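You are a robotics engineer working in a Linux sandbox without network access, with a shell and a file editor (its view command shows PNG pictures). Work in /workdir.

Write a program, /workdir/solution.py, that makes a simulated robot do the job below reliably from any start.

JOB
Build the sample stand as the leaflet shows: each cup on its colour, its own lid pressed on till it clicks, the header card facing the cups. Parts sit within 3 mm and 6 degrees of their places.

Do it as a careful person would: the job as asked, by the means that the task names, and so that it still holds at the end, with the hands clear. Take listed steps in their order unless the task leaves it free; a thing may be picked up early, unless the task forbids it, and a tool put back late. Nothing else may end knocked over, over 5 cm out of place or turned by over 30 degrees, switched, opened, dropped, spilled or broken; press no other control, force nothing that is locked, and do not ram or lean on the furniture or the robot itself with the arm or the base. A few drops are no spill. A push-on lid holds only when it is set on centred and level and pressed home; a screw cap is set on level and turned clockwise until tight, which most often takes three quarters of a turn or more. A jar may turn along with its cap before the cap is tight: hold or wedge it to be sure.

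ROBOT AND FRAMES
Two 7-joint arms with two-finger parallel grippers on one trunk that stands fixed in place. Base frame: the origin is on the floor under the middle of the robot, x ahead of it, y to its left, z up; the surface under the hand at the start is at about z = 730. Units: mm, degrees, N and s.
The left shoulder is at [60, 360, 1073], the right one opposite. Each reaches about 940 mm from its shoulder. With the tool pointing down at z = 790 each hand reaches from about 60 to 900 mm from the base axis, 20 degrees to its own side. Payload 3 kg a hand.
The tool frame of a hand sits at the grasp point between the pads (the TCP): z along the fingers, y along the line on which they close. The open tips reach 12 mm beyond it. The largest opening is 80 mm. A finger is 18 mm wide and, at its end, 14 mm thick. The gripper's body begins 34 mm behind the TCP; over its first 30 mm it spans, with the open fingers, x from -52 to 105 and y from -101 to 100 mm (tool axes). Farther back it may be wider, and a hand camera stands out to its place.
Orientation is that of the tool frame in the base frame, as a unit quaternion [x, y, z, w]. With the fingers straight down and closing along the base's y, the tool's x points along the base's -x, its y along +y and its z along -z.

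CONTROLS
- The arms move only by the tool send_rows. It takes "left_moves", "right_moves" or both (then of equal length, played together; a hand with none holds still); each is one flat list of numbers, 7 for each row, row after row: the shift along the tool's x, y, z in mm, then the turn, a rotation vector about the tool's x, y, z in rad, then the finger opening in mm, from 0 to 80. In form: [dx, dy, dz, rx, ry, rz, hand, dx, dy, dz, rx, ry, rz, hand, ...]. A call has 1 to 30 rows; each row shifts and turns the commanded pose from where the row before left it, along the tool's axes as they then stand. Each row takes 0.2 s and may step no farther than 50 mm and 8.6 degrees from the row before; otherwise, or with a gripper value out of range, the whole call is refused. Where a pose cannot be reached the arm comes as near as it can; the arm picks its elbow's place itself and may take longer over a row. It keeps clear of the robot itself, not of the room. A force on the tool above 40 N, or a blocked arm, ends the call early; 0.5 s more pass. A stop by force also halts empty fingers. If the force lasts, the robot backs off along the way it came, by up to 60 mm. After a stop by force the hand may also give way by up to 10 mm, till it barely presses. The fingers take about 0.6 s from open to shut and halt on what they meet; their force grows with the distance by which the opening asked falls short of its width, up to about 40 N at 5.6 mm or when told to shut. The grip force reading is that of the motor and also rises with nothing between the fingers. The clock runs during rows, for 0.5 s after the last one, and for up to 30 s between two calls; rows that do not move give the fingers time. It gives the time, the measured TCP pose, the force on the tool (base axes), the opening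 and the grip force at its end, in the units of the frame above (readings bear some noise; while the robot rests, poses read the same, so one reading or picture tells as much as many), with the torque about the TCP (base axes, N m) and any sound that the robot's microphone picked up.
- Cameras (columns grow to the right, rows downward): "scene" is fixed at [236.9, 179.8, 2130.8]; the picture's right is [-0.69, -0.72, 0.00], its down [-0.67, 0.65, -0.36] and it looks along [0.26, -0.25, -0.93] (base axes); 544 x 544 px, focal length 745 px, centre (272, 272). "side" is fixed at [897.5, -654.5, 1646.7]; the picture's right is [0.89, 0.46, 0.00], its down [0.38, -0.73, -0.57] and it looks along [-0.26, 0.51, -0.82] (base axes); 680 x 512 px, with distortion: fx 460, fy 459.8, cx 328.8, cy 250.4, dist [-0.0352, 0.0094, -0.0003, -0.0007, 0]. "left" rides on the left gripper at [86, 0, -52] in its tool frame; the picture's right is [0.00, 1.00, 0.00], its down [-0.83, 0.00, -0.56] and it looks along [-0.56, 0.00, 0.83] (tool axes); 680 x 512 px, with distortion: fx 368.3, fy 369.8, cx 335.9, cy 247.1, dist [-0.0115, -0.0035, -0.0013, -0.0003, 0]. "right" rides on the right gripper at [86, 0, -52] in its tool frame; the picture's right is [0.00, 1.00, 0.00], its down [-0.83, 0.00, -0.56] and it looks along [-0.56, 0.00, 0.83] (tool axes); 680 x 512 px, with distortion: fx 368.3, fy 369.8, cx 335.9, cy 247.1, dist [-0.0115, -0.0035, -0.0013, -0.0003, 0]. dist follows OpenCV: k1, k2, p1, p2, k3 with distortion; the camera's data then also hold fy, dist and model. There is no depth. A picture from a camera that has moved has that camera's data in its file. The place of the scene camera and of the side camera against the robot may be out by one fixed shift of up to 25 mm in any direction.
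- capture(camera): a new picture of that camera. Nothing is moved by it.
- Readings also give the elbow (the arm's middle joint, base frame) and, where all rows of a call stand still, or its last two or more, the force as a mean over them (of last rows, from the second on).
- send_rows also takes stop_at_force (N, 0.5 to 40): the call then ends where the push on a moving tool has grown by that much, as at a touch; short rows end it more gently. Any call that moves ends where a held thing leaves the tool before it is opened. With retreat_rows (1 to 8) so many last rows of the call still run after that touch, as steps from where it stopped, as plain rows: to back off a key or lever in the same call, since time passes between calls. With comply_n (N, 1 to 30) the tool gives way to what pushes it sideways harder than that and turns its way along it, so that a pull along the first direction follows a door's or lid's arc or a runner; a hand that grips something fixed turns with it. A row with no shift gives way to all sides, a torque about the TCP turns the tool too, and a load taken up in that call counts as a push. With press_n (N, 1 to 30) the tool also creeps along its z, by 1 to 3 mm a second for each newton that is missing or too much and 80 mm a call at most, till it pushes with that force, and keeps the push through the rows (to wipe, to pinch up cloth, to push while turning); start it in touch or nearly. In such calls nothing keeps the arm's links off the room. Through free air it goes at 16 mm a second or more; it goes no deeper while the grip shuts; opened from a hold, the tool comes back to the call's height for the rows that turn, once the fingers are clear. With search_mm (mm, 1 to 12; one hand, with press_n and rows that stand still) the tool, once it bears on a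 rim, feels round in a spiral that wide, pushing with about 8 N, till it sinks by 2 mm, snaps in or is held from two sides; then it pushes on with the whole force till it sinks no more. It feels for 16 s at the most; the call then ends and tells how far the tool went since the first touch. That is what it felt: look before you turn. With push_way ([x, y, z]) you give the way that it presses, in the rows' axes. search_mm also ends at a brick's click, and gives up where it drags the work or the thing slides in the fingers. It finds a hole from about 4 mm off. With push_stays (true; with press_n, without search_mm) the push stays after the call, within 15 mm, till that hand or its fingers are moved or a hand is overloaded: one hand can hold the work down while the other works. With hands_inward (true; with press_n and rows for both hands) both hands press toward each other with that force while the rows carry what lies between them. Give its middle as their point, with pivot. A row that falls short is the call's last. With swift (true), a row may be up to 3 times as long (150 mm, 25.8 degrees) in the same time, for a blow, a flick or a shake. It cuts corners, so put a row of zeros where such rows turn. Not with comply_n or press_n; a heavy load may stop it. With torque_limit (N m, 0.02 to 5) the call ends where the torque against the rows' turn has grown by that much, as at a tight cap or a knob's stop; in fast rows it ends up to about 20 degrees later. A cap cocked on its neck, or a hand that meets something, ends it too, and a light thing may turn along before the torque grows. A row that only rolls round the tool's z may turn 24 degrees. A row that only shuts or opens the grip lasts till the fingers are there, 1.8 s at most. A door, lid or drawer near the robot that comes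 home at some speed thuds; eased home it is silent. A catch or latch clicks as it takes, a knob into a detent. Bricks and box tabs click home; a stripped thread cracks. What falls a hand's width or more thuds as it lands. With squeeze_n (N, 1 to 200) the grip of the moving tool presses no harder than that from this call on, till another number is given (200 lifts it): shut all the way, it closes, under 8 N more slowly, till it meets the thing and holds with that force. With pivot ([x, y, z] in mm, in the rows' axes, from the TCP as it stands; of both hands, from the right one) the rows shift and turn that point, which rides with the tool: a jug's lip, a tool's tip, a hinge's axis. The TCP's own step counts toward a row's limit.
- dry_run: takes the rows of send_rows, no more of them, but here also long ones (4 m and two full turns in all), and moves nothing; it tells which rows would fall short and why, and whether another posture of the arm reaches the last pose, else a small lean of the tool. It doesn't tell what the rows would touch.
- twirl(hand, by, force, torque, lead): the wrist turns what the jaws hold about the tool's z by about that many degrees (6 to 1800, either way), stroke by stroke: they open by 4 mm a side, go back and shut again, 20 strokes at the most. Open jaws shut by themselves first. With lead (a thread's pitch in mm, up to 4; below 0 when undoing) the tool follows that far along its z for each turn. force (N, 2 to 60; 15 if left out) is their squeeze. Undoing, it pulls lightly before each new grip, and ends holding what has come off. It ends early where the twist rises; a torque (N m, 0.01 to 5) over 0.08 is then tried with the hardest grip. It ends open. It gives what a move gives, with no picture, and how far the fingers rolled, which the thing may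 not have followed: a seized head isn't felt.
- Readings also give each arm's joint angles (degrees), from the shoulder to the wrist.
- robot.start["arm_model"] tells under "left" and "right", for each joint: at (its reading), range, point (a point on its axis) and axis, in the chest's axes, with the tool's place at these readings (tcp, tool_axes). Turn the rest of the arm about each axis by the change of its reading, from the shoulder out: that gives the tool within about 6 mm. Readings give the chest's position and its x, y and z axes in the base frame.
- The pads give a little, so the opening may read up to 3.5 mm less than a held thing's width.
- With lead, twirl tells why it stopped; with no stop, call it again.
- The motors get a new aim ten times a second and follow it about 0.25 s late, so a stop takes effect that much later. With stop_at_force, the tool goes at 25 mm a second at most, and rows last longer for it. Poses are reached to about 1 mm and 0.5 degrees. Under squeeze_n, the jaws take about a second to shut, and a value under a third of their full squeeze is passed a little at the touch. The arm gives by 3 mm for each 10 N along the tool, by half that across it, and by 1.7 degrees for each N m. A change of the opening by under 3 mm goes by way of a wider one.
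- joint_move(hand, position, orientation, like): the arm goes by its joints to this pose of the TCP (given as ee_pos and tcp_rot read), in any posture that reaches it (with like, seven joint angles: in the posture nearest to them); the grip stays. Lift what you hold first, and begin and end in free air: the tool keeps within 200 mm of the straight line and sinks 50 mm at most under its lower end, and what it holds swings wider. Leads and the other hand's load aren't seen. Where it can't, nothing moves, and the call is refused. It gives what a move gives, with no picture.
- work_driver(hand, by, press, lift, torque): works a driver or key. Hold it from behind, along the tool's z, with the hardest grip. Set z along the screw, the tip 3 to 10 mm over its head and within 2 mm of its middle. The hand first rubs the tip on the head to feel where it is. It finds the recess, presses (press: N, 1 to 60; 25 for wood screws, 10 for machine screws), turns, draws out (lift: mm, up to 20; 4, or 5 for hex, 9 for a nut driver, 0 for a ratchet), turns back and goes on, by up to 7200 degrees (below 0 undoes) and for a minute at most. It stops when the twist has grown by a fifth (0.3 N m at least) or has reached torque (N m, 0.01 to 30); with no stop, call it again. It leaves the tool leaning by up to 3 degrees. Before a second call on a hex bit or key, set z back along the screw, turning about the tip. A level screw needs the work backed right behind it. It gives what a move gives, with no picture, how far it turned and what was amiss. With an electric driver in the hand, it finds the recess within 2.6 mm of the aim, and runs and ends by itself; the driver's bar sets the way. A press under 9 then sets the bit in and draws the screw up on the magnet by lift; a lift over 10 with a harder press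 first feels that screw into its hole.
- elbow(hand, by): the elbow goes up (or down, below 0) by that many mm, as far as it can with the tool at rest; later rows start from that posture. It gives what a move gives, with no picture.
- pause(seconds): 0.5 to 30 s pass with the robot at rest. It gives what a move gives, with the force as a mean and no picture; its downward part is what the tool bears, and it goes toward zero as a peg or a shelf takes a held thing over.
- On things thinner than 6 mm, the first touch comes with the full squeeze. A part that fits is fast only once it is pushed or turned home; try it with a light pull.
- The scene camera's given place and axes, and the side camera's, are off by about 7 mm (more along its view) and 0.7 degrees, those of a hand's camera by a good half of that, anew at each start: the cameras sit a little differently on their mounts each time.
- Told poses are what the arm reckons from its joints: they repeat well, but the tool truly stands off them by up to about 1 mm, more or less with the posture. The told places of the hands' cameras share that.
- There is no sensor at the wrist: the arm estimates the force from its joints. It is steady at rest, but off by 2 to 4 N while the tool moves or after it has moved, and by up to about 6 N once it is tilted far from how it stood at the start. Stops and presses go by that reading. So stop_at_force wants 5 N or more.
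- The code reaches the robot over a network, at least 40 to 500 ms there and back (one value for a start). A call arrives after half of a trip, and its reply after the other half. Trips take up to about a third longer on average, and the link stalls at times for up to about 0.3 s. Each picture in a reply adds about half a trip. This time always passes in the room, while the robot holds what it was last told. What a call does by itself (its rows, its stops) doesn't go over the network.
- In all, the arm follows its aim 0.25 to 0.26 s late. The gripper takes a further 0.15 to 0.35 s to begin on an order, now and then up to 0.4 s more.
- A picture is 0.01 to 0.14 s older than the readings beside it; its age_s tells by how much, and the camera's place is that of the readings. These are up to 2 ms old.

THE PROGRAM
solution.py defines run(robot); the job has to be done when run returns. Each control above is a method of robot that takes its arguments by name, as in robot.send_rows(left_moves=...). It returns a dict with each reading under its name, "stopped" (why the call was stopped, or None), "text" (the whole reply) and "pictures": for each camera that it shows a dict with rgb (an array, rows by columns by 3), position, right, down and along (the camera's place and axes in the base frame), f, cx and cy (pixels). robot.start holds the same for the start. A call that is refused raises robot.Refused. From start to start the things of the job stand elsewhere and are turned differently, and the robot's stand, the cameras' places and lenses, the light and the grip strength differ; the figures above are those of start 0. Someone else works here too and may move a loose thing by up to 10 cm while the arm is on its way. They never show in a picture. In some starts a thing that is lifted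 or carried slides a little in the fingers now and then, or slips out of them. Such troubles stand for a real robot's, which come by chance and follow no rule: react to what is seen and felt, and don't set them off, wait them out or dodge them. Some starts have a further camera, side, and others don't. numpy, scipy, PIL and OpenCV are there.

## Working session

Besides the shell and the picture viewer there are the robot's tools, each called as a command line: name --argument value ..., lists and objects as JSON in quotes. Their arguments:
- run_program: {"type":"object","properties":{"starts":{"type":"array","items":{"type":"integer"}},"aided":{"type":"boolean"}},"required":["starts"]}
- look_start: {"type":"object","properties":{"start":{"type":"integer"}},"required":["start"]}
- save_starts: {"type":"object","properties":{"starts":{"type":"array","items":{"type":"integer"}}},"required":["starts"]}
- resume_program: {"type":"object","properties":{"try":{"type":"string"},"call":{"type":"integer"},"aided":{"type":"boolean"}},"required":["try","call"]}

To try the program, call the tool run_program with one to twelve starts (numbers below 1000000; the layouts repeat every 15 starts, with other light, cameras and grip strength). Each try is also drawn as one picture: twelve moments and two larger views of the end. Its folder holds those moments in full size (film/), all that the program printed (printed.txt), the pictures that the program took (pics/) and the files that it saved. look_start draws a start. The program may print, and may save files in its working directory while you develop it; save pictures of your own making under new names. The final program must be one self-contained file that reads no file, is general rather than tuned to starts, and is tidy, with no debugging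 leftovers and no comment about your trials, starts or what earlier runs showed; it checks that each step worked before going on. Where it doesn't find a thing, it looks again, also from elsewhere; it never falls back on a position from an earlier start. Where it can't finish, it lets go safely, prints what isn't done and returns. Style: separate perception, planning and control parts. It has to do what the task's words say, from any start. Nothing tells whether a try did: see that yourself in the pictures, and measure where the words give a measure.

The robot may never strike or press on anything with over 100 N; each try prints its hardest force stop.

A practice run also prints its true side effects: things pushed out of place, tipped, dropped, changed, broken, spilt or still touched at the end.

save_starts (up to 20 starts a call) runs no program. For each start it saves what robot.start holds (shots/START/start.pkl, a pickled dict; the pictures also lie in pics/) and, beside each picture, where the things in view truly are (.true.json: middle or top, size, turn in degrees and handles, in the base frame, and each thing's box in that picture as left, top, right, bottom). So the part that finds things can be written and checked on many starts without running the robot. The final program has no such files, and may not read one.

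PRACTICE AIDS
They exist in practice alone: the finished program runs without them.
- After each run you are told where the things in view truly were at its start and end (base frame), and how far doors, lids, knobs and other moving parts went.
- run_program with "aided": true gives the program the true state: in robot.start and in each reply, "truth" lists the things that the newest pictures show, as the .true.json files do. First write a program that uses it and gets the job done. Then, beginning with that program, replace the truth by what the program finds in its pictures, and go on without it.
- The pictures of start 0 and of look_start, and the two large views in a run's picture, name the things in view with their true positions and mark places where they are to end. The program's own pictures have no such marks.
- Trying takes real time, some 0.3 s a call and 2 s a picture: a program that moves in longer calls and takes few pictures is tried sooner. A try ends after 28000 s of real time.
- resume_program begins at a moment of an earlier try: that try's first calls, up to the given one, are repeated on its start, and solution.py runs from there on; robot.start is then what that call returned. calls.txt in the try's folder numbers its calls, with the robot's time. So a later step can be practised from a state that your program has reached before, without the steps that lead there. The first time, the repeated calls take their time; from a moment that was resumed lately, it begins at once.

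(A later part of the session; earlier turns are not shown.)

```bash
cd /workdir; cat src/g_job.py
```

```text
# ======================================================================================
# The job: keeping track of the parts, and taking and setting them down
# ======================================================================================

TABLE, TRAVEL_HEIGHT, SWING_HEIGHT = 730.0, 215.0, 250.0
PARKING = (400, 520, 1020, 0)
SURVEY = ((400, 400, 1000, 0), (400, 110, 1000, 0), (650, 110, 1000, 0), (650, 400, 1000, 0),
          (810, 430, 1040, -90), (560, 300, 960, -90), (660, 170, 980, -165))
SECOND_LOOK = ((420, 300, 960, -165), (560, 420, 960, -165), (720, 300, 1000, 0), (520, 250, 960, 45),
               (720, 150, 1000, -90))
PROBES = 0.7 * np.array([(0, 0, 0), (0, 0, 0), (0, 1, 1), (0, -1, -1), (1, 0, 0), (-1, 0, 0)])


def mirrored(side, x, y, z, yaw):
    """A pose of the left hand, pointing down, or its mirror image for the right one."""
    return flat(x, SIDES[side] * y, z, SIDES[side] * yaw) @ DOWN


def misfit(thing, pose, goal):
    """How far any point of a part is from where it would be at the goal."""
    yaw = yaw_of(inverse(goal) @ pose)
    goal = goal @ turn('z', yaw - wrap(yaw, thing.shape.period) if thing.shape.period else yaw)
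    corners = thing.shape.corners()
    return np.linalg.norm(apply(pose, corners) - apply(goal, corners), axis=1).max()


@dataclass
class Hold:
    """A part between an arm's fingers, the grip as it is by now, and the spot from which the part came."""
    arm: Arm
    thing: Thing
    grip: Grip
    origin: np.ndarray

    @property
    def held(self):
        """The part's pose in the tool frame."""
        return inverse(self.grip.tool)

    @property
    def pose(self):
        return self.arm.pose @ self.held

    @property
    def filled(self):
        """Whether the fingers stand as far apart as the part asks."""
        return 0.75 * self.grip.width - 1.5 < self.arm.width < self.grip.width + 2

    def fit(self, picture, others=()):
        return fit_in_hand(self.thing.shape, self.held, picture, others, HANGING if self.grip.sag else PINCHED)

    def tool_for(self, pose):
        return pose @ self.grip.tool

    def lag(self, goal, way):
        """How far the part still is from a pose, along a direction."""
        return (goal - self.pose)[:3, 3] @ way


class Workbench:
    """What is where, and the looking and moving that all steps share."""

    def __init__(self, robot):
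        self.link = Link(robot)
        self.arms = {side: Arm(self.link, side) for side in SIDES}
        self.base, self.shelf = Thing('base', base_shape()), Thing('shelf', shelf_shape())
        self.card, self.holder = Thing('card', card_shape()), Thing('holder', holder_shape())
        self.uprights = [Thing('upright', upright_shape()) for _ in range(2)]
        self.pegs = [Thing('peg', peg_shape()) for _ in range(2)]
        self.cups = [Thing('cup', cup_shape(colour), colour) for colour in COLOURS]
        self.lids = [Thing('lid', lid_shape(colour), colour) for colour in COLOURS]
        self.parts = [self.base, self.shelf, self.card, *self.cups, *self.uprights, *self.lids, *self.pegs]
        self.things = [*self.parts, self.holder]
        self.level, self.planner, self.hold = TABLE, None, None
        self.card_home, self.dragged = None, False
        self.failed_picks, self.focus = [], None

    def free_arms(self):
        return [arm for arm in self.arms.values() if self.hold is None or arm is not self.hold.arm]

    def loose(self):
        """The parts that are neither mounted nor held."""
        held = self.hold and self.hold.thing
        return [thing for thing in self.parts if thing.seat is None and thing not in (self.base, held)]

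    def stand(self):
        """The base with all that is mounted on it."""
        members = [(self.base.shape, np.eye(4))] + [(t.shape, t.seat) for t in self.parts if t.seat is not None]
        return Thing('stand', Group(members), pose=self.base.pose)

    def move_stand(self, pose):
        self.base.pose = pose
        for thing in self.parts:
            if thing.seat is not None:
                thing.pose = pose @ thing.seat

    def stand_card(self, pose):
        """Notes where the card stands in its holder, and the holder's first place."""
        self.card.pose, self.holder.pose = pose, flat(*pose[:2, 3], self.level, yaw_of(pose))
        if self.card_home is None:
            self.card_home = pose

    # ---- seeing ----

    def tour(self, views):
        """Pictures of the table from the free hands."""
        pictures = []
        for arm in self.free_arms():
            own, arm.opening = [], 80.0
            for view in views:
                self.travel(arm, mirrored(arm.side, *view))
                own.append(arm.look())
            if arm.camera.table_tint is None:
                calibrate_on_fingers(arm.camera, own[:3])
                learn_table_tint(arm.camera, own, self.level)
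            pictures += own
        return pictures

    def look_round(self, point):
        """Close pictures of a place from several sides."""
        pictures = []
        for side, tool in self.planner.viewpoints(point, [arm.side for arm in self.free_arms()]):
            self.arms[side].opening = 80.0
            self.travel(self.arms[side], tool)
            pictures.append(self.arms[side].look())
        return pictures

    def survey(self):
        """Finds the stand and all loose parts anew, and maps what else stands about."""
        close = [] if self.focus is None else self.look_round(self.focus)
        hints = {thing: thing.pose for thing in self.loose()}
        for thing in hints:
            thing.pose = None
        pictures = list(close)
        for views in (SURVEY, SECOND_LOOK):
            pictures += self.tour(views)
            self.find_stand(pictures)
            for thing, hint in hints.items():
                if thing.pose is None and not self.find_at_seat(thing, close):
                    self.locate(thing, pictures, hint)
            if complete := all(thing.pose is not None for thing in [self.base, *hints]):
                break
        if self.base.pose is None:
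            raise Trouble('the base is not to be seen')
        for thing in self.parts:
            if thing.seat is not None and not self.see(thing, pictures, SEATED).good(0.45):
                self.locate(thing, pictures)
        if self.planner is None:
            self.level += adjust(pictures, [thing for thing in self.things if thing.pose is not None])
        if self.planner is None or (complete and self.hold is None):
            surroundings = Surroundings(pictures, self.things, self.level)
            self.planner = Planner(self.things, surroundings, self.level, self.failed_picks)

    def find_stand(self, pictures):
        stand = self.stand()
        backing, stand.pose = find(stand, pictures, [], self.level, stand.pose)
        if backing > 0.3:
            if self.planner is None:
                self.level += adjust(pictures, [stand], (10, 8, 6, 4, 3, 2))
            self.move_stand(stand.pose)

    def locate(self, thing, pictures, hint=None):
        """Finds a part standing on the table or, failing that, wherever it has fallen."""
        others = known(self.parts if thing is self.card else self.things, thing)
        backing, pose = find(thing, pictures, others, self.level, hint)
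        if backing < 1.0 and self.planner is not None and thing.shape.coats:
            rating, fallen = Search(thing, pictures, others, self.planner.surroundings).find()
            if rating > 0.42:
                backing, pose = 1.0, at_rest(thing.shape, fallen, self.level)
        if backing < (0.3 if thing.seat is None else 1.0):
            return
        if thing.tried_seat is not None and misfit(thing, pose, self.base.pose @ thing.tried_seat) < 4:
            thing.pose = pose
            if thing.seat is not None or (thing.kind != 'lid' and self.note_seated(thing, pictures)):
                return
        thing.pose, thing.seat, thing.tried_seat, thing.way_out = pose, None, None, None
        if thing is self.card:
            self.stand_card(pose)

    def find_at_seat(self, thing, pictures):
        """Whether a part is at the seat to which it was brought, be it only half way in."""
        if thing.tried_seat is not None and thing.way_out is not None and pictures:
            goal = self.base.pose @ thing.tried_seat
            fit = fit_on_way(thing, goal, thing.way_out, pictures, known(self.things, thing))
            if fit.good():
                thing.pose = fit.pose
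                if thing.kind != 'lid':
                    self.note_seated(thing, pictures)
        return thing.pose is not None

    def note_seated(self, thing, pictures):
        """Whether pictures show a part in the seat to which it was brought. If so, it counts as mounted."""
        goal = self.base.pose @ thing.tried_seat
        fit = self.see(thing, pictures, SEATED, goal)
        if not fit.good(0.45) or misfit(thing, fit.pose, goal) > 3:
            return False
        thing.pose = shift(*(apply(fit.pose, thing.centre) - apply(goal, thing.centre))[:2]) @ goal
        thing.pose = self.see(thing, pictures, PLAY).pose
        thing.seat = inverse(self.base.pose) @ thing.pose
        return True

    def in_hand(self, picture):
        return [] if self.hold is None else [(self.hold.thing.shape, picture.hand @ self.hold.held)]

    def see(self, thing, pictures, spread, *further):
        """Fits a part that is not in the hand to pictures, starting from its last pose or from further ones."""
        others = known(self.things, thing) + self.in_hand(pictures[0])
        return max((confirm(thing, pose, pictures, others, spread) for pose in (thing.pose, *further)),
                   key=lambda fit: fit.agreement)

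    def see_stand(self, picture):
        fit = follow(self.stand(), picture, known([*self.loose(), self.holder]) + self.in_hand(picture))
        if not fit.good(0.4):
            raise Trouble('the stand is not where it was')
        self.move_stand(fit.pose)

    def see_hold(self):
        """Measures how the part sits in the fingers. Where it is hidden or that need not be known,
        their opening is proof enough, if they shut on it."""
        hold, picture = self.hold, self.hold.arm.look()
        fit = hold.fit(picture, blockers(picture, hold.thing.shape, hold.pose, self.things))
        felt = not hold.grip.closed and (fit.points < 25 or hold.grip.rough)
        if not hold.filled or not (fit.good(0.5) or felt):
            raise Trouble(f'the {hold.thing} is not in the fingers as it was taken')
        if fit.good(0.5):
            swing = tilt_of(hold.grip.tool @ fit.pose)
            hold.grip = replace(hold.grip, tool=inverse(fit.pose))
            if swing > 14 and not hold.grip.rough:
                raise Trouble(f'the {hold.thing} has swung in the fingers')
        return picture

    # ---- moving ----

    def make_way(self, arm):
        for other in self.arms.values():
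            if other is not arm:
                self.park(other)

    def choose(self, plans):
        """The cheapest plan that the robot's own reckoning agrees with."""
        height = self.level + TRAVEL_HEIGHT
        for plan in plans[:6]:
            arm, tool = self.arms[plan.pick.side], plan.pick.tool
            self.make_way(arm)
            onward = route(arm.side, tool, plan.target @ plan.pick.grip.tool, height)
            if arm.reaches(arm.route(tool, height) + onward):
                return plan
        return plans[0]

    def go(self, arm, path, step=45.0):
        """Follows a path. If the joints would come to their ends on it, the arm swings over, high above all things."""
        if not arm.reaches(path):
            start, end = (at_least(pose, self.level + SWING_HEIGHT) for pose in (arm.pose, path[-1]))
            arm.slide((start - arm.pose)[:3, 3], step=step)
            if arm.swing(end):
                path = path[-1:]
        arm.move(*path, step=step)

    def travel(self, arm, goal, above=0.0):
        """Takes an empty hand over all things to a pose or to so far above it."""
        self.make_way(arm)
        if arm.twisted:
            self.park(arm)
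            arm.swing(arm.pose)
        end = raised(goal, above)
        self.go(arm, [*arm.route(goal, max(end[2, 3], self.level + TRAVEL_HEIGHT))[:-1], end])

    def park(self, arm):
        goal = mirrored(arm.side, *PARKING)
        if gap(arm.pose, goal)[0] > 30:
            self.go(arm, arm.route(goal, self.level + TRAVEL_HEIGHT))

    def carry(self, pose):
        """Brings the held part to a pose, looking at it on the way. Returns the last picture."""
        hold, arm = self.hold, self.hold.arm
        self.make_way(arm)
        for _ in range(6):
            goal = hold.tool_for(pose)
            path = [goal]
            if np.linalg.norm((goal - arm.pose)[:2, 3]) > 15 or gap(goal, arm.pose)[1] > 10:
                path = self.planner.carrying_route(arm.side, arm.pose, arm.roll, goal, hold.thing, hold.held) + path
            near = len(path) < 17
            try:
                self.go(arm, path if near else path[:-9], step=30)
            except Slip:
                near = False
                arm.still(4)
            picture = self.see_hold()
            if near:
                return picture
        raise Trouble(f'the {hold.thing} does not get to its place')

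    # ---- taking and setting down ----

    def take(self, thing, pick):
        """Looks at the part from near by, brings the fingers round it and shuts them."""
        arm = self.arms[pick.side]
        arm.opening, self.focus = pick.opening, thing.middle
        self.travel(arm, pick.tool, 65)
        fit = self.see(thing, [arm.look()], STANDING)
        if not fit.good():
            raise Trouble(f'the {thing} is not where it was')
        correction = fit.pose @ inverse(thing.pose)
        tool, thing.pose = correction @ pick.tool, fit.pose
        clear = apply(thing.pose, thing.shape.corners())[:, 2].max() - tool[2, 3] + FINGER_TIP + 8
        arm.move(raised(tool, clear + 12), step=20)
        arm.settle(raised(tool, clear), 6 * UP, tolerance=0.8, tries=2)
        if arm.feel(UP * (tool - arm.pose)[2, 3], 7) > 2.5:
            self.failed_picks.append(pick.tool)
            raise Trouble(f'the fingers met something on the way to the {thing}')
        if pick.second is not None:
            arm.move(correction @ pick.second, step=3)
        grip = pick.grip
        arm.shut(grip.squeeze, grip.closed)
        x, _, z = (inverse(tool) @ arm.pose)[:3, 3] * (pick.second is None)
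        hold = Hold(arm, thing, replace(grip, tool=grip.tool @ shift(x, 0, z - grip.sag)), thing.pose)
        if not hold.filled:
            self.failed_picks.append(pick.tool)
            raise Trouble(f'the fingers missed the {thing}')
        self.hold, thing.pose = hold, None

    def lift(self):
        hold = self.hold
        with suppress(Slip):
            if hold.thing.way_out is not None:
                self.back_out()
            else:
                hold.arm.slide(25 * hold.pose[:3, 2] if hold.thing is self.card else (15 + hold.grip.sag) * UP, step=8)
        self.see_hold()

    def let_go(self):
        hold, self.hold = self.hold, None
        hold.thing.pose = hold.pose
        hold.arm.open(hold.grip.width + 8)
        hold.arm.slide(20 * UP, step=8)
        hold.arm.slide(40 * UP)

    def line_up(self, goal, way, depth, point=(0, 0, 0), tolerance=0.35):
        """Brings a point of the held part in front of an opening that begins so far before the goal."""
        hold = self.hold
        hold.thing.way_out = -(depth + 6) * way
        hold.arm.settle(shift(*-(depth + 3) * way) @ hold.tool_for(goal), -6 * way, apply(hold.held, point), tolerance)

    def plug_in(self, goal, depth):
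        """Pushes the held part down into an opening."""
        hold = self.hold
        self.line_up(goal, -UP, depth)
        if hold.arm.feel((hold.lag(goal, -UP) + 2) * -UP) > 3.5:
            hold.arm.press(-UP, 8, 1.2)

    def back_out(self):
        """Draws the held part out of the opening into which it was going."""
        thing = self.hold.thing
        if thing.way_out is not None:
            self.hold.arm.slide(thing.way_out, step=6, comply_n=4)
            thing.way_out = None

    def set_down(self, pose):
        hold = self.hold
        self.carry(raised(pose, 25))
        hold.arm.feel((hold.lag(pose, -UP) - 0.5 + hold.grip.sag / 2) * -UP, 5)
        self.let_go()
        hold.thing.pose = pose

    def return_card(self):
        """Sets the held card back in its holder."""
        hold, self.card.tried_seat = self.hold, None
        if not self.planner.placings(hold.arm.side, hold.grip, self.card, [(raised(self.holder.pose, CARD_SEAT), 0)],
                                     [self.holder]):
            raise Trouble('the holder of the card is out of reach')
        for probe in PROBES:
            picture = self.carry(raised(self.holder.pose, HOLDER_TOP + 15))
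            self.holder.pose = self.see(self.holder, [picture], STANDING).pose
            goal = raised(self.holder.pose, CARD_SEAT)
            self.plug_in(goal @ shift(*probe), HOLDER_TOP - CARD_SEAT)
            self.see_hold()
            if misfit(self.card, hold.pose, goal) < 6:
                self.card.way_out = None
                return self.let_go()
            self.back_out()
        raise Trouble('the card does not go into its holder')

    def put_away(self):
        """Sets the held part down where it came from or on a free spot."""
        hold = self.hold
        if hold.thing is self.card:
            return self.return_card()
        hold.grip = replace(hold.grip, run_up=0.0, rough=True)
        spots = self.planner.free_spots(hold.thing)[:8]
        if abs(hold.origin[2, 3] - self.level) < 2 and tilt_of(hold.origin) < 2:
            spots.append(hold.origin)
        targets = [(spot @ symmetry, gap(spot, hold.pose)[0] / 100)
                   for spot in spots for symmetry in symmetries(hold.thing)]
        places = self.planner.placings(hold.arm.side, hold.grip, hold.thing, targets)
        if not places:
            raise Trouble(f'there is no room to set the {hold.thing} down')
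        self.set_down(places[0][1])

    def relay(self, plan):
        self.take(plan.thing, plan.pick)
        self.lift()
        self.set_down(plan.target)
        if plan.pick.grip.rough:
            self.locate(plan.thing, self.look_round(plan.thing.middle), plan.thing.pose)

    def drag(self, plan):
        """Drags the card along in its holder."""
        for obstacle in plan.obstacles:
            plans = self.planner.asides(obstacle, [self.card.pose, *plan.path])
            if not plans:
                raise Trouble(f'the {obstacle} is in the way of the card')
            self.relay(self.choose(plans))
        self.take(self.card, plan.pick)
        self.see_hold()
        hold, self.dragged = self.hold, True
        try:
            hold.arm.move(*(raised(hold.tool_for(pose), 2.5) for pose in [hold.pose, *plan.path]), step=8)
            hold.arm.slide(-2 * UP)
        finally:
            self.let_go()
            self.stand_card(flat(*self.card.pose[:2, 3], self.level + CARD_SEAT, yaw_of(self.card.pose)))

    def fetch(self, thing, seats, ignore=()):
        """Takes the part so that it can go to one of the seats. Returns that seat."""
        targets = [(self.base.pose @ seat @ symmetry, 0) for seat in seats for symmetry in symmetries(thing)]
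        for _ in range(6):
            if self.hold is not None:
                hold = self.hold
                if hold.thing is thing and (places := self.planner.placings(hold.arm.side, hold.grip, thing, targets, ignore)):
                    return inverse(self.base.pose) @ places[0][1]
                self.put_away()
            if thing.pose is None:
                raise Trouble(f'the {thing} is not to be seen')
            if plans := self.planner.plans(thing, targets, ignore):
                self.take(thing, self.choose(plans).pick)
                self.lift()
                continue
            movable = [t for t in self.loose() if t.pose is not None and t not in (thing, self.card, self.shelf)]
            if plans := (self.planner.relays(thing, targets, ignore) or self.planner.turnings(thing)
                         or self.planner.unblockings(thing, targets, ignore, movable)):
                self.relay(self.choose(plans))
            elif self.card.pose is not None and (plans := self.planner.clearings(thing, self.card, self.holder)):
                self.drag(self.choose(plans))
            else:
                break
        raise Trouble(f'no hand can take the {thing} to its place')

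    def still_held(self):
        """Whether a part is still between the fingers. The grip for a cup stays open without it."""
        hold = self.hold
        if hold is None:
            return False
        self.focus = apply(hold.pose, hold.thing.centre)
        hold.arm.still(4)
        if hold.filled and hold.grip.closed:
            return hold.fit(hold.arm.look()).good(0.4)
        return hold.filled

    def free_hands(self):
        """Puts away what a hand still holds, at worst just below it, and takes both hands off."""
        for _ in range(2):
            if self.still_held() and self.hold.thing.seat is None:
                with suppress(Trouble):
                    self.back_out()
                    self.put_away()
        if self.still_held():
            self.hold.arm.feel((self.level - self.hold.arm.pose[2, 3]) * UP)
            self.let_go()
        self.hold = None
        for arm in self.arms.values():
            arm.open(max(arm.opening, arm.width + 10))
            self.park(arm)

    def take_stock(self):
        """Clears the view and looks over the table. The card stays in the hand, as it can't stand by itself."""
        if self.still_held() and self.hold.thing is self.card:
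            self.back_out()
        else:
            self.free_hands()
        self.survey()
```

```bash
cd /workdir; cat src/h_steps.py
```

```text
# ======================================================================================
# The job: the leaflet's steps
# ======================================================================================

class Assembly(Workbench):

    def aim(self, picture, seat, receiver):
        """Measures the stand, and then the part that offers the seat, which has some play. Returns the seat's pose."""
        self.see_stand(picture)
        goal = self.base.pose @ seat
        if receiver is not None:
            fit = self.see(receiver, [picture], SIDE_PLAY if receiver.kind == 'upright' else PLAY)
            if fit.points > 25 and not fit.good(0.3):
                raise Trouble(f'the {receiver} is not where it was')
            if fit.good():
                goal = fit.pose @ inverse(receiver.pose) @ goal
        return goal

    def insert(self, seat, offset, set_in, receiver):
        """Sets the held part in its seat from an offset and lets go. Where it stops short, it tries a little aside."""
        hold, self.hold.thing.tried_seat = self.hold, seat
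        for probe in PROBES:
            goal = self.aim(self.carry(shift(*offset) @ self.base.pose @ seat), seat, receiver)
            set_in(goal @ shift(*probe))
            if hold.thing.seat is None:
                self.see_stand(self.see_hold())
            if hold.thing.seat is not None or misfit(hold.thing, hold.pose, self.base.pose @ seat) < 7.5 + hold.grip.sag / 2:
                return self.let_go()
            self.back_out()
        raise Trouble(f'the {hold.thing} does not go into its place')

    def check_seated(self, thing, arm):
        """Looks whether a part has stayed in its seat; in doubt, also from another side."""
        self.focus, pictures = thing.middle, [arm.look()]
        self.see_stand(pictures[0])
        if not self.note_seated(thing, pictures):
            high = raised(arm.pose, 40)
            arm.move(high, high @ turn('z', np.copysign(60, roll(arm.side, high))))
            if not self.note_seated(thing, [*pictures, arm.look()]):
                raise Trouble(f'the {thing} has not stayed in its place')

    def mount(self, seat, offset, set_in, receiver):
        hold = self.hold
        self.insert(seat, offset, set_in, receiver)
        self.check_seated(hold.thing, hold.arm)

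    def plug(self, seat, depth, receiver, aside=0.0):
        offset = (depth + 15) * UP + aside * self.base.pose[:3, 1]
        self.mount(seat, offset, lambda goal: self.plug_in(goal, depth), receiver)

    @staticmethod
    def vacant(seats, things):
        return [seat for seat in seats if all(t.seat is None or gap(seat, t.seat)[0] > 50 for t in things)]

    def fit_upright(self, upright):
        seats = [flat(x, ROW_Y, MORTISE_FLOOR) for x in span(MORTISE_X)]
        self.plug(self.fetch(upright, self.vacant(seats, self.uprights)), BASE_TOP - MORTISE_FLOOR, self.base)

    def fit_shelf(self, shelf):
        first, second = sorted((apply(t.seat, [0, 0, SHOULDER]) for t in self.uprights), key=lambda point: point[0])
        x, y, _ = second - first
        seat = flat(*(first + second)[:2] / 2, MORTISE_FLOOR + SHOULDER, np.degrees(np.arctan2(y, x)))
        self.plug(self.fetch(shelf, [seat], self.uprights), UPRIGHT_HEIGHT - SHOULDER, None)

    def fit_peg(self, peg):
        seats = [t.seat @ shift(z=CROSS_HOLE_Z - PEG_SIDE / 2) for t in self.uprights]
        seat = self.fetch(peg, self.vacant(seats, self.pegs), [self.shelf, *self.uprights])
        upright = min(self.uprights, key=lambda upright: gap(upright.seat, seat)[0])
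        self.mount(seat, 8 * UP - PEG_RUN_UP * (self.base.pose @ seat)[:3, 1], self.push_peg, upright)

    def push_peg(self, goal):
        """Nothing stops a peg at its place, and the stand slides easily, so it goes by sight alone."""
        hold, way = self.hold, goal[:3, 1]
        self.line_up(goal, way, PEG_HALF + 11, (0, PEG_HALF, 0))
        for _ in range(4):
            hold.arm.feel((hold.lag(goal, way) + 0.3) * way)
            self.see_stand(self.see_hold())
            goal = self.base.pose @ hold.thing.tried_seat
            if not 1.2 < abs(hold.lag(goal, way)) < PEG_HALF:
                break

    def place_cup(self, cup):
        seat = flat(*apply(self.shelf.seat, [DOT_X[cup.colour], 0, 0])[:2], BASE_TOP)
        self.mount(self.fetch(cup, [seat], [self.shelf]), (SHELF_TOP - BASE_TOP + 15) * UP, self.lower_cup, self.shelf)

    def lower_cup(self, goal):
        """The fingertips stay above the shelf, so the lowest cup settles the last bit by itself."""
        hold = self.hold
        self.line_up(goal, -UP, SHELF_TOP - BASE_TOP, tolerance=0.6)
        room = apply(hold.arm.pose, finger_points(hold.grip.width))[:, 2].min() - self.level - SHELF_TOP - 1
        hold.arm.feel(min(room, hold.lag(goal, -UP) + hold.grip.sag / 2) * -UP)

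    def fit_lid(self, lid):
        cup = self.cups[COLOURS.index(lid.colour)]
        seat = self.fetch(lid, [raised(cup.seat, CUP_HEIGHT[lid.colour] - LID_OVERLAP)], [cup])
        arm = self.hold.arm
        self.insert(seat, (LID_OVERLAP + 20) * UP, self.set_lid, cup)
        if lid.seat is None:
            self.press_home(lid, arm)
        self.check_seated(lid, arm)

    def set_lid(self, goal):
        self.line_up(goal, -UP, LID_OVERLAP)
        self.snap_on(self.hold.thing, self.hold.arm, [14])

    def snap_on(self, lid, arm, forces):
        """Comes down on a lid's seat and presses ever harder. The lid counts as mounted once it is heard to snap."""
        snaps = self.link.snaps
        arm.feel(-10 * UP, 5, step=2)
        for force in forces:
            if self.link.snaps == snaps:
                arm.press(-UP, force, 1.0)
        if self.link.snaps > snaps:
            lid.seat = lid.tried_seat

    def press_home(self, lid, arm):
        """Presses with shut fingers on a lid that lies loose on its cup; from its rim they would slide off."""
        picture = arm.look()
        self.see_stand(picture)
        goal, fit = self.base.pose @ lid.tried_seat, self.see(lid, [picture], SEATED)
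        if not fit.good(0.45) or misfit(lid, fit.pose, raised(goal, 2)) > 3.5:
            raise Trouble(f'the {lid} lies askew on its cup')
        arm.shut(20)
        arm.slide(apply(goal, [0, 0, LID_HEIGHT + FINGER_TIP + 7]) - arm.pose[:3, 3], step=10)
        self.snap_on(lid, arm, [20, 25, 30])
        arm.slide(50 * UP)
        arm.open(80)
        if lid.seat is None:
            raise Trouble(f'the {lid} does not snap on')

    def fit_card(self, card):
        if self.dragged and card.pose is not None and card.way_out is None:
            if plans := self.planner.drags(card, self.holder, [(self.card_home, 0)]):
                self.drag(self.choose(plans))
                self.dragged = False
        seat = self.fetch(card, [shift(0, SLOT_Y, SLOT_FLOOR)], [self.holder])
        self.plug(seat, BASE_TOP - SLOT_FLOOR, self.base, 8.0)

    def steps(self):
        order = ((self.fit_upright, self.uprights), (self.fit_shelf, [self.shelf]), (self.fit_peg, self.pegs),
                 (self.place_cup, self.cups), (self.fit_lid, self.lids), (self.fit_card, [self.card]))
        return [(step, thing) for step, things in order for thing in things]

    def pending(self):
        return [(step, thing) for step, thing in self.steps() if thing.seat is None]

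    def build(self):
        """Does the steps in their order. After any trouble it takes stock anew."""
        troubles, in_order = Counter(), False
        while pending := self.pending():
            step, thing = pending[0]
            try:
                if in_order:
                    step(thing)
                else:
                    self.take_stock()
                in_order = True
            except Trouble as trouble:
                print(f'Trouble: {trouble}.')
                in_order = False
                troubles[thing] += 1
                if troubles[thing] > 5:
                    break


def run(robot):
    job = Assembly(robot)
    for action in (job.build, job.free_hands):
        try:
            action()
        except Exception as error:
            print(f'Stopped: {error!r}.')
    missing = [str(thing) for _, thing in job.pending()]
    print(f'Not in place: {", ".join(missing)}.' if missing else 'The stand is built.')
```

```bash
cd /workdir; cat src/e_plan.py
```

```text
# ======================================================================================
# Planning: grips, reach, clearance and routes
# ======================================================================================

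SIDES = {'left': 1, 'right': -1}
DOWN = turn('y', 180)
ARM_LENGTH, WRIST_BEHIND, WRIST_OFFSET = 719.0, 207.0, 88.0
ROLL_MIDDLE, ROLL_RANGE = -45.0, 166.0
FINGER_TIP, FINGER_HALF, FULL_SQUEEZE = 12.0, 9.0, 200
PEG_RUN_UP = PEG_HALF + 26
CLEARANCES = {'upright': 25, 'shelf': 15, 'peg': 15, 'cup': 20, 'lid': 15, 'card': 12}
ARM_CLEARANCE = 50.0


def shoulder(side):
    return np.array([60.0, 360.0 * SIDES[side], 1073.0])


def wrist(side, tool):
    """Where the wrist joint is for one or many poses of the tool, and the way from the tool's axis to it."""
    axis = tool[..., :3, 2]
    behind = tool[..., :3, 3] - WRIST_BEHIND * axis
    way = shoulder(side) - behind
    way -= (way * axis).sum(-1, keepdims=True) * axis
    return behind + WRIST_OFFSET * way, way


def reach_margin(side, tool):
    return ARM_LENGTH - np.linalg.norm(wrist(side, tool)[0] - shoulder(side), axis=-1)


def roll(side, tool):
    """The last joint's turn from the middle of its range, counted about the vertical."""
    way = wrist(side, tool)[1]
    x, y = ((way * tool[..., :3, axis]).sum(-1) for axis in (0, 1))
    return wrap(np.degrees(np.arctan2(y, x)) - SIDES[side] * ROLL_MIDDLE)


def arm_points(side, tool):
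    """Points on the wrist and the near end of the forearm."""
    joint = wrist(side, tool)[0]
    forearm = (shoulder(side) + [0, 0, 150] - joint) / 730
    return np.vstack([joint + 62 * BALL + length * forearm for length in (0, 60, 120)])


def heading(side, tool, near):
    """The tool's yaw, unwrapped the way the wrist has to turn if its roll is near a given one."""
    x, y, _ = tool[:3, 3] - shoulder(side)
    return np.degrees(np.arctan2(y, x)) + near + wrap(roll(side, tool) - near)


def lean_and_yaw(tool):
    """The smallest turn (a rotation vector) from straight down to the tool's axis, and the yaw that remains."""
    axis = np.cross(tool[:3, 2], [0, 0, 1])
    lean = axis / max(np.linalg.norm(axis), 1e-9) * (180 - tilt_of(tool))
    return lean, yaw_of(twist([0, 0, 0, *-lean]) @ tool @ DOWN)


class Course:
    """The way between two poses of a tool, with the wrist turning the way in which it is free. Its steps
    are place, lean and yaw; with steady, the lean is that of the load, which then does not tip on the way."""

    def __init__(self, side, start, goal, start_roll=None, steady=False):
        start_roll = roll(side, start) if start_roll is None else start_roll
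        winding = heading(side, goal, roll(side, goal)) - heading(side, start, start_roll)
        self.side, self.ends = side, np.array([start, goal])
        self.slant = twist([0, 0, 0, *lean_and_yaw(goal)[0] @ goal[:3, :3] * steady])
        (first_lean, first_yaw), (last_lean, last_yaw) = map(lean_and_yaw, self.ends @ inverse(self.slant))
        self.first = np.array([*start[:3, 3], *first_lean, first_yaw])
        self.last = np.array([*goal[:3, 3], *last_lean, first_yaw + winding + wrap(last_yaw - first_yaw - winding)])

    def pose(self, step):
        return twist(step[:6]) @ turn('z', step[6]) @ DOWN @ self.slant

    def strain(self, tools):
        """How much nearer than the ends these poses come to the limits of the arm."""
        reach, spin = min(20, *reach_margin(self.side, self.ends)), max(135, *np.abs(roll(self.side, self.ends)))
        return np.maximum(reach - reach_margin(self.side, tools), 0) + np.maximum(np.abs(roll(self.side, tools)) - spin, 0)


def route(side, start, goal, height, start_roll=None):
    """Poses up to a height, straight across and down."""
    course = Course(side, at_least(start, height), at_least(goal, height), start_roll)
    count = int(np.linalg.norm((course.last - course.first) * [1, 1, 1, 3, 3, 3, 3]) / 120) + 2
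    return [course.pose(step) for step in np.linspace(course.first, course.last, count)] + [goal]


def cheapest_path(tolls, start, goal):
    """The cells of a grid along which the sum of the tolls is least."""
    index = np.arange(tolls.size).reshape(tolls.shape)
    ring_of = np.pad(index, 1, constant_values=-1)
    links = []
    for step in itertools.product((0, 1), (-1, 0, 1), (-1, 0, 1)):
        beside = np.roll(ring_of, np.negative(step), (0, 1, 2))[1:-1, 1:-1, 1:-1]
        links.append((index[beside >= 0], beside[beside >= 0], np.full(np.sum(beside >= 0), np.linalg.norm(step))))
    here, there, lengths = map(np.concatenate, zip(*links))
    graph = sparse.csr_matrix((lengths * (tolls.flat[here] + tolls.flat[there]), (here, there)), (tolls.size,) * 2)
    before = sparse.csgraph.dijkstra(graph, indices=index[start], return_predecessors=True)[1]
    path = [index[goal]]
    while before[path[-1]] >= 0:
        path.append(before[path[-1]])
    return np.transpose(np.unravel_index(path[::-1], tolls.shape))


class Relief:
    """The height of what stands on each small square of the table, a little widened."""

    STEP = 16.0

    def __init__(self, things, surroundings):
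        self.origin = surroundings.origin
        self.heights = ndimage.grey_dilation(surroundings.relief(known(things)), size=5).astype(np.float32)

    def lowest(self, side, tool, places, points, clearances):
        """For each place, the least height of a tool so turned at which its points have their clearances,
        and the arm its own."""
        arm = arm_points(side, tool)[::3] - tool[:3, 3]
        offsets, stride = np.r_[points @ tool[:3, :3].T, arm], [self.heights.shape[1], 1]
        clearances = np.r_[clearances, np.full(len(arm), ARM_CLEARANCE)]
        cells, steps = ((xy / RELIEF_CELL).round().astype(int) @ stride for xy in (places - self.origin[:2], offsets[:, :2]))
        needed = self.heights.take(cells[:, None] + steps, mode='clip') + np.float32(clearances - offsets[:, 2])
        return self.origin[2] + needed.max(1)

    def low_route(self, course, points, clearances):
        """Poses between the ends of a course, low over bare table where there is a way, else over the things."""
        xs, ys = np.arange(336, 930, self.STEP), np.arange(-544, 550, self.STEP)
        places = lattice(xs, ys, [0])[:, :2]
        steps = np.linspace(course.first, course.last, int(np.linalg.norm((course.last - course.first)[3:]) / 15) + 2)
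        tolls = np.zeros((len(steps), len(xs), len(ys)))
        for step, layer in zip(steps, tolls):
            tools = np.tile(course.pose(step), (len(places), 1, 1))
            tools[:, :2, 3], tools[:, 2, 3] = places, self.lowest(course.side, tools[0], places, points, clearances)
            layer.flat = 1 + (tools[:, 2, 3] - tools[:, 2, 3].min()) / 6 + 2 * course.strain(tools)
        start, goal = ((index % len(steps), np.abs(xs - steps[index, 0]).argmin(), np.abs(ys - steps[index, 1]).argmin())
                       for index in (0, -1))
        cells = cheapest_path(tolls + ndimage.gaussian_filter(tolls, (0, 1, 1)), start, goal)
        path = steps[cells[:, 0]]
        path[1:-1, :2] = places[0] + self.STEP * cells[1:-1, 1:]
        path[1:-1] = (path[:-2] + path[1:-1] + path[2:]) / 3
        poses = [course.pose(step) for step in path]
        needed = np.array([self.lowest(course.side, pose, pose[None, :2, 3], points, clearances)[0] for pose in poses])
        apart = np.abs(np.subtract.outer(*[np.arange(len(poses))] * 2))
        heights = (needed - 1.5 * self.STEP * np.maximum(apart - 1, 0)).max(1)
        return [shift(z=height - pose[2, 3]) @ pose for pose, height in zip(poses, heights)]


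def sledge_path(start, goal):
    """Poses by which the card drags its holder along: it can only turn it, and push it at right angles."""
    x, y, _ = (goal - start)[:3, 3]
    length, first = np.hypot(x, y), yaw_of(start)
    square = first + wrap(np.degrees(np.arctan2(y, x)) + 90 - first, 180)
    last = square + wrap(yaw_of(goal) - square)
    keys = np.array([[0, first], [0, square], [1, square], [1, last]])
    path = []
    for before, after in zip(keys, keys[1:]):
        count = int(np.max(np.abs(after - before) * [length / 15, 1 / 8])) + 1
        for share, yaw in np.linspace(before, after, count + 1)[1:]:
            path.append(flat(*(start[:3, 3] + share * np.array([x, y, 0])), yaw))
    return path


def surface(xs, ys, zs, step):
    """Points on the surface of a box."""
    points = lattice(*(np.linspace(lo, hi, int(np.ceil(abs(hi - lo) / step)) + 1) for lo, hi in (xs, ys, zs)))
    return points[((points == points.min(0)) | (points == points.max(0))).any(1)]


HAND_BOXES = (((span(24), span(101), (-46, -34)), 12), ((span(31), span(101), (-100, -56)), 15),
              (((-52, -25), span(17), (-80, -40)), 14), (((68, 105), span(14), (-75, -35)), 14),
              ((span(50), span(101), (-145, -115)), 30))
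HAND_POINTS = np.vstack([*(surface(*box, step) for box, step in HAND_BOXES), lattice((42, 55), [0], (-58, -72)),
                         *(ring(52, z, 16) for z in range(-250, -99, 25))])
SLEDGE_POINTS = np.vstack([surface(span(80), span(2.5), (0, 30), 10), surface(span(40), span(25), (-2, 15), 10)])
BALL = np.vstack([ring(np.cos(a), np.sin(a), 12) for a in np.radians([-75, -45, -15, 15])])


def finger_points(opening):
    tip = surface(span(FINGER_HALF), (0, 14), (-5, FINGER_TIP), 4.7)
    shank = np.vstack([surface(span(10), (y - 10, y), (z, z), 5) for y, z in ((17, -10), (20, -15), (23.5, -20), (27, -26))])
    finger = np.r_[tip, shank] + [0, opening / 2, 0]
    return np.r_[finger, finger * [1, -1, 1]]


@dataclass
class Grip:
    """The tool's pose in a part's frame, the part's width there, and the squeeze. A rough grip serves only to bring
    the part nearer. With a run-up, the part goes into its place along its y from so far away. The fingers stop at
    the closed opening, and the part sinks between them by the sag as it is lifted."""
    tool: np.ndarray
    width: float
    squeeze: float
    cost: float = 0.0
    rough: bool = False
    run_up: float = 0.0
    closed: float = 0.0
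    sag: float = 0.0


def both_ways(*values):
    return [0] + [sign * value for value in values for sign in (1, -1)]


def tip_depth(lean):
    """How far the fingertips reach below the tool's centre when it leans about the closing axis."""
    return FINGER_TIP * np.cos(np.radians(lean)) + FINGER_HALF * abs(np.sin(np.radians(lean)))


def from_above(x, y, floor, yaw, lean=0.0):
    """A tool pose over a point with the fingertips down to a floor."""
    return flat(x, y, floor + tip_depth(lean), yaw) @ DOWN @ turn('y', lean)


def upright_grips(_):
    found = []
    for yaw, height, width, cost in ((90, 43, 17.6, 0), (0, 44, 21.7, 1.5)):
        found += [Grip(flat(0, 0, height, yaw) @ DOWN @ turn('y', lean), width, 30, cost + abs(lean) / 6)
                  for lean in both_ways(10, 20)]
        found += [Grip(flat(0, 0, 38, yaw) @ DOWN @ turn('y', lean) @ shift(z=-11), width, 30, cost + abs(lean) / 6, True)
                  for lean in both_ways(30, 38, 45, 52, 70, 90)]
    return found


def shelf_grips(_):
    return [Grip(from_above(x, 0, 1.7, yaw + half), width, FULL_SQUEEZE, cost)
            for x, yaw, width, cost in ((-4, 0, 57.8, 0), (21.7, 90, 25.5, 6)) for half in (0, 180)]


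def peg_grips(_):
    found = [Grip(from_above(0, -23, 1.7, -90), PEG_SIDE, 20, run_up=PEG_RUN_UP)]
    for lean in both_ways(10, 20, 28, 34, 39, 44):
        found += [Grip(from_above(0, y, 1.7, 90, lean), PEG_SIDE, 20, abs(lean) / 8 + abs(y) / 15, True)
                  for y in both_ways(12, 23)]
        found.append(Grip(from_above(0, 0, 1.7, 0, lean), 2 * PEG_HALF, 20, abs(lean) / 8 + 3, True))
    return found


def cup_grips(cup):
    """A cup's wall bears no squeeze, so the fingers stop just short of it, and the cup hangs in them.
    Fingers that lean can only pinch its rim, very lightly."""
    height, width = CUP_HEIGHT[cup.colour], 2 * CUP_RADIUS[cup.colour]
    pinches = [Grip(flat(0, 0, height - 4 + min(abs(lean) / 8, 5)) @ DOWN @ turn('y', lean), width, 1,
                    2 + abs(lean) / 5, True) for lean in both_ways(9, 18, 28, 38, 47, 55, 68, 83, 98)]
    return [Grip(flat(0, 0, height - 14) @ DOWN, width, FULL_SQUEEZE, closed=width - 3.6, sag=4.5), *pinches]


def lid_grips(lid):
    return [Grip(from_above(0, 0, floor, 0, lean), 2 * LID_RADIUS[lid.colour], 20, cost + abs(lean) / 5, bool(lean or cost))
            for floor, cost in ((1.3, 0), (2.6, 5)) for lean in both_ways(8, 15, 24, 33, 42)]


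def card_grips(card):
    found = [Grip(flat(x, 0, CARD_HEIGHT - depth, yaw) @ DOWN @ turn('y', lean), 5.0, 30,
                  cost + abs(x) / 30 + abs(lean) / 8)
             for depth, cost in ((21, 0), (10, 4)) for x in both_ways(44, 65)
             for yaw in (0, 180) for lean in both_ways(15, 30)]
    return [grip for grip in found if fits_hand(card, grip.tool)]


def grips(thing):
    """The ways to hold a part, the easiest first, leaving out those that its symmetries give."""
    ways = {'upright': upright_grips, 'shelf': shelf_grips, 'peg': peg_grips, 'cup': cup_grips, 'lid': lid_grips,
            'card': card_grips}
    return sorted(ways[thing.kind](thing), key=lambda grip: grip.cost)


def fits_hand(thing, tool):
    """Whether the hand's body keeps off the part that it holds."""
    points = apply(inverse(tool), thing.shape.points)
    return all(Convex.box(*box).distance(points).min() > 4 for box, _ in HAND_BOXES)


def symmetries(thing):
    return [turn('z', yaw) for yaw in range(0, 360, thing.shape.period or 15)]


@dataclass
class Pick:
    """How a hand takes a part: it comes down to a pose, and shuts there or at a second one."""
    side: str
    grip: Grip
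    tool: np.ndarray
    opening: float
    cost: float
    second: np.ndarray = None


@dataclass
class Plan:
    """A pick, the poses through which the part then goes, and the parts that have to make way first."""
    thing: Thing
    pick: Pick
    path: list
    cost: float
    obstacles: list = ()

    @property
    def target(self):
        return self.path[-1]


class Planner:
    """Chooses arm, grip and wrist turn so that a part can be taken and set down without touching anything."""

    def __init__(self, things, surroundings, level, failures):
        self.things, self.surroundings, self.level, self.failures = things, surroundings, level, failures

    def room(self, points, ignore=()):
        """How far the points are from the parts and the surroundings."""
        least = self.surroundings.distance(points).min()
        for thing in self.things:
            if thing.pose is not None and thing not in ignore:
                near = points[np.linalg.norm(points - thing.middle, axis=1) < thing.radius + 25]
                if len(near):
                    least = min(least, thing.shape.distance(apply(inverse(thing.pose), near)).min())
        return min(least, 25.0)

    def clearance(self, side, tool, opening, thing, ignore=()):
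        """The least room round the hand while it comes straight down to a pose at which it holds the thing."""
        rise = lattice([0], [0], (0, 14, 28, 45, 70))[:, None]
        body = np.vstack([apply(tool, HAND_POINTS), arm_points(side, tool)])
        fingers = apply(tool, finger_points(opening))
        return min(self.room((fingers + rise).reshape(-1, 3), [thing, *ignore]),
                   self.room((body + rise[::2]).reshape(-1, 3), [thing, *ignore]) - 4, body[:, 2].min() - self.level - 4)

    def cost(self, side, tool, opening, thing, ignore=()):
        """How awkward a pose is; infinite where it can't be taken. With the tool leaning far, the elbow's
        swing widens the wrist's range."""
        margin, spare = reach_margin(side, tool), ROLL_RANGE - abs(roll(side, tool))
        if margin < (0 if spare > -6 else 10) or (spare < 10 and tilt_of(tool) > 155):
            return np.inf
        room = self.clearance(side, tool, opening, thing, ignore)
        if room < 1.0:
            return np.inf
        return (max(0, 35 - margin) ** 2 / 300 + max(0, 42 - spare) ** 2 / 250 + max(0, 16 - room) ** 2 / 30
                + max(0, -SIDES[side] * tool[1, 3]) / 200)

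    def upright_enough(self, tool):
        """Whether the fingers stand side by side, and above the table."""
        return abs(tool[2, 1]) < 0.17 and tool[2, 3] - tip_depth(180 - tilt_of(tool)) > self.level

    def placing_cost(self, side, pose, grip, thing, ignore):
        if not self.upright_enough(pose @ grip.tool) and tilt_of(pose) > 20:
            return np.inf
        return max(self.cost(side, pose @ shift(y=-back) @ grip.tool, grip.width + 8, thing, ignore)
                   for back in {0, grip.run_up / 2, grip.run_up})

    def picks(self, thing, side, grip, ignore=()):
        """The ways to take the part with this grip. Fingers that come askew turn a peg or an upright
        straight as they shut."""
        skews = [0]
        if thing.kind in ('peg', 'upright') and grip.width < 20:
            skews = both_ways(9, 16) if grip.run_up else both_ways(9, 18, 27, 36)
        elif thing.kind == 'peg':
            skews = both_ways(5, 10)
        found = []
        for symmetry in [] if grip.sag and tilt_of(thing.pose) > 8 else symmetries(thing):
            tool, ways = thing.pose @ symmetry @ grip.tool, []
            if not self.upright_enough(tool):
                continue
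            for skew, (play, extra) in itertools.product(skews, ((14, 0), (6, 2))):
                cost = grip.cost + abs(skew) / 6 + extra
                if cost < min((way.cost for way in ways), default=np.inf):
                    angle, centre = np.radians(abs(skew)), shift(*tool[:3, 3])
                    opening = min(80, grip.width / np.cos(angle) + 2 * FINGER_HALF * np.tan(angle) + play)
                    askew = centre @ turn('z', skew) @ inverse(centre) @ tool
                    ways.append(Pick(side, grip, askew, opening, cost + self.cost(side, askew, opening, thing, ignore)))
            if thing.kind == 'card':
                ways += self.tipping_picks(thing, side, grip)
            for way in ways:
                way.cost += 6 * sum(max(gap(way.tool, tool)) < 8 for tool in self.failures)
            found.append(min(ways, key=lambda way: way.cost))
        return [way for way in found if np.isfinite(way.cost)]

    def tipping_picks(self, card, side, grip):
        """A hand that leans outward reaches farther; it then tips card and holder toward itself."""
        toward = np.sign(apply(inverse(card.pose), shoulder(side))[1])
        edge, top = shift(0, toward * HOLDER_HALF, -CARD_SEAT), shift(*grip.tool[:3, 3])
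        found = []
        for angle in range(3, 22, 3):
            tool = card.pose @ top @ turn('x', -toward * 1.5 * angle) @ inverse(top) @ grip.tool
            second = card.pose @ edge @ turn('x', -toward * angle) @ inverse(edge) @ grip.tool
            opening = 17 + 0.6 * angle
            cost = max(self.cost(side, pose, opening, card) for pose in (tool, second))
            found.append(Pick(side, grip, tool, opening, grip.cost + 1 + angle / 3 + cost, second))
        return found

    def plans(self, thing, targets, ignore=(), rough=False):
        """The plans that bring a part to one of the (pose, cost) targets, the cheapest first."""
        found = []
        for grip in grips(thing):
            if (grip.rough and not rough) or grip.cost > min((plan.cost for plan in found), default=np.inf) + 1:
                continue
            for side in SIDES:
                picks = self.picks(thing, side, grip)
                places = self.placings(side, grip, thing, targets, ignore) if picks else []
                pairs = [Plan(thing, pick, [pose], pick.cost + cost
                              + abs(roll(side, pick.tool) - roll(side, pose @ grip.tool)) / 300)
                         for pick in picks for cost, pose in places]
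                found += sorted(pairs, key=lambda plan: plan.cost)[:3]
        return sorted(found, key=lambda plan: plan.cost)

    def viewpoints(self, point, sides):
        """Hands and their poses from which the cameras see a point from four sides, near by."""
        views = []
        for side, yaw in itertools.product(sides, range(0, 360, 15)):
            tool = flat(*point[:2], self.level + 165, yaw) @ shift(-25) @ DOWN
            if np.isfinite(cost := self.cost(side, tool, 80, None)):
                views.append((cost, yaw, side, tool))
        chosen = []
        for view in sorted(views, key=lambda view: view[0]):
            if all(abs(wrap(view[1] - other[1])) > 70 for other in chosen):
                chosen.append(view)
        return sorted(((side, tool) for _, _, side, tool in chosen), key=lambda view: (view[0], roll(*view)))

    def placings(self, side, grip, thing, targets, ignore=()):
        """The (cost, pose) pairs of those (pose, cost) targets at which a hand can let go of a part."""
        places = [(extra + self.placing_cost(side, pose, grip, thing, ignore), pose) for pose, extra in targets]
        return sorted((place for place in places if np.isfinite(place[0])), key=lambda place: place[0])

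    def carrying_route(self, side, start, start_roll, goal, thing, held):
        """Poses by which a hand brings its load to a goal, keeping it low, so that it can't fall far."""
        corners = thing.shape.corners()
        load = apply(held, surface(*zip(corners.min(0), corners.max(0)), 12) if thing.shape.period else corners)
        points = np.vstack([load, finger_points(30), HAND_POINTS])
        clearances = np.where(np.arange(len(points)) < len(load), CLEARANCES[thing.kind], 12.0)
        return Relief(self.things, self.surroundings).low_route(Course(side, start, goal, start_roll, True), points, clearances)

    def free_spots(self, thing):
        """Places on the table with room round the part that both arms reach, the roomiest first."""
        spots = lattice(range(380, 740, 24), range(-288, 289, 24), [self.level + 8])
        room = self.surroundings.distance(spots)
        for other in self.things:
            if other is not thing and other.pose is not None:
                height = other.middle[2] - self.level
                room = np.minimum(room, other.shape.distance(apply(inverse(other.pose), spots + [0, 0, height - 8])) - height / 2)
        margins = np.array([min(reach_margin(side, shift(*spot) @ DOWN) for side in SIDES) for spot in spots])
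        merit = np.minimum(room, thing.radius + 55) + np.minimum(margins, 40)
        order = [i for i in np.argsort(-merit) if room[i] > thing.radius + 8 and margins[i] > 5]
        kept = []
        for spot in spots[order]:
            if all(np.linalg.norm(spot - other) > 60 for other in kept):
                kept.append(spot)
        return [shift(x, y, self.level) for x, y, _ in kept]

    def best_picks(self, thing, ignore=()):
        """The few easiest ways to take a part at all."""
        found = []
        for grip in grips(thing):
            if grip.cost < min((pick.cost for pick in found), default=np.inf) + 1:
                found += [pick for side in SIDES for pick in self.picks(thing, side, grip, ignore)]
        return sorted(found, key=lambda pick: pick.cost)[:4]

    def stopovers(self, thing, stance, yaws, onward):
        """Plans that set the part down on a free spot, in a stance and so turned that there are onward plans."""
        here = thing.pose
        for spot in self.free_spots(thing)[:6] if self.best_picks(thing) else ():
            stops = []
            for yaw in yaws:
                thing.pose = spot @ turn('z', yaw) @ stance
                if plans := onward(spot):
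                    stops += [(thing.pose @ symmetry, plans[0].cost) for symmetry in symmetries(thing)]
            thing.pose = here
            if stops and (found := self.plans(thing, stops, rough=True)):
                return found
        return []

    def relays(self, thing, targets, ignore=()):
        """Plans that stand the part where a second plan can take it to its target."""
        return self.stopovers(thing, np.eye(4), range(0, thing.shape.period or 1, 45),
                              lambda _: self.plans(thing, targets, ignore))

    def turnings(self, thing):
        """Plans that lay a fallen part down again, so turned that a hand can stand it up."""
        if tilt_of(thing.pose) < 60:
            return []
        stance = shift(*-thing.middle[:2], -apply(thing.pose, thing.shape.corners())[:, 2].min()) @ thing.pose
        return self.stopovers(thing, stance, range(0, 360, 45), lambda spot: self.plans(
            thing, [(spot @ symmetry, 0) for symmetry in symmetries(thing)], rough=True))

    def asides(self, thing, path):
        """Plans that set a part down away from a path."""
        spots = [spot for spot in self.free_spots(thing) if min(gap(spot, pose)[0] for pose in path) > 130]
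        return self.plans(thing, [(spot @ symmetry, 0) for spot in spots[:3] for symmetry in symmetries(thing)], rough=True)

    def unblockings(self, thing, targets, ignore, loose):
        """Plans that set aside a loose part which keeps the hands from this one or from its targets."""
        places = [thing.pose, *(pose for pose, _ in targets[:4])]
        for other in sorted(loose, key=lambda other: min(gap(other.pose, pose)[0] for pose in places))[:4]:
            here, other.pose = other.pose, None
            helps = self.plans(thing, targets, ignore) or self.relays(thing, targets, ignore)
            other.pose = here
            if helps and (found := self.asides(other, places)):
                return found
        return []

    def drags(self, card, holder, goals):
        """Plans that drag the card in its holder to one of the (pose, cost) goals."""
        lids = [t for t in self.things if t.kind == 'lid' and t.pose is not None and t.seat is None]
        least = min(8, self.room(apply(card.pose, SLEDGE_POINTS), [card, holder, *lids]) - 1)
        courses = []
        for goal, cost in goals:
            path = sledge_path(card.pose, goal)
            swept = np.vstack([apply(pose, SLEDGE_POINTS) for pose in path])
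            if self.room(swept, [card, holder, *lids]) > least:
                obstacles = [lid for lid in lids if lid.shape.distance(apply(inverse(lid.pose), swept)).min() < 10]
                courses.append((cost + len(path) / 6 + 3 * len(obstacles), path, obstacles))
        picks = [pick for grip in grips(card) if grip.cost < 3 for side in SIDES
                 for pick in self.picks(card, side, grip) if pick.second is None]
        found = []
        for cost, path, obstacles in sorted(courses, key=lambda course: course[0]):
            for pick in picks:
                worst = max(self.cost(pick.side, pose @ pick.grip.tool, pick.opening, card) for pose in path[::-3])
                if np.isfinite(worst):
                    found.append(Plan(card, pick, path, cost + pick.cost + worst, obstacles))
            if len(found) > 8:
                break
        return sorted(found, key=lambda plan: plan.cost)

    def clearings(self, thing, card, holder):
        """Plans that drag the card out of the way to a part."""
        picks = self.best_picks(thing, [card, holder])
        here, goals = card.pose, []
        for distance, bearing, yaw in itertools.product(range(50, 251, 40), range(0, 360, 30), range(-90, 91, 30)):
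            goal = here @ turn('z', bearing) @ shift(distance) @ turn('z', yaw - bearing)
            if picks and goal[0, 3] < here[0, 3] + 20:
                card.pose = goal
                goals.append((goal, min(self.cost(p.side, p.tool, p.opening, thing, [holder]) for p in picks)))
        card.pose = here
        return self.drags(card, holder, [(goal, cost) for goal, cost in goals if np.isfinite(cost)])
```

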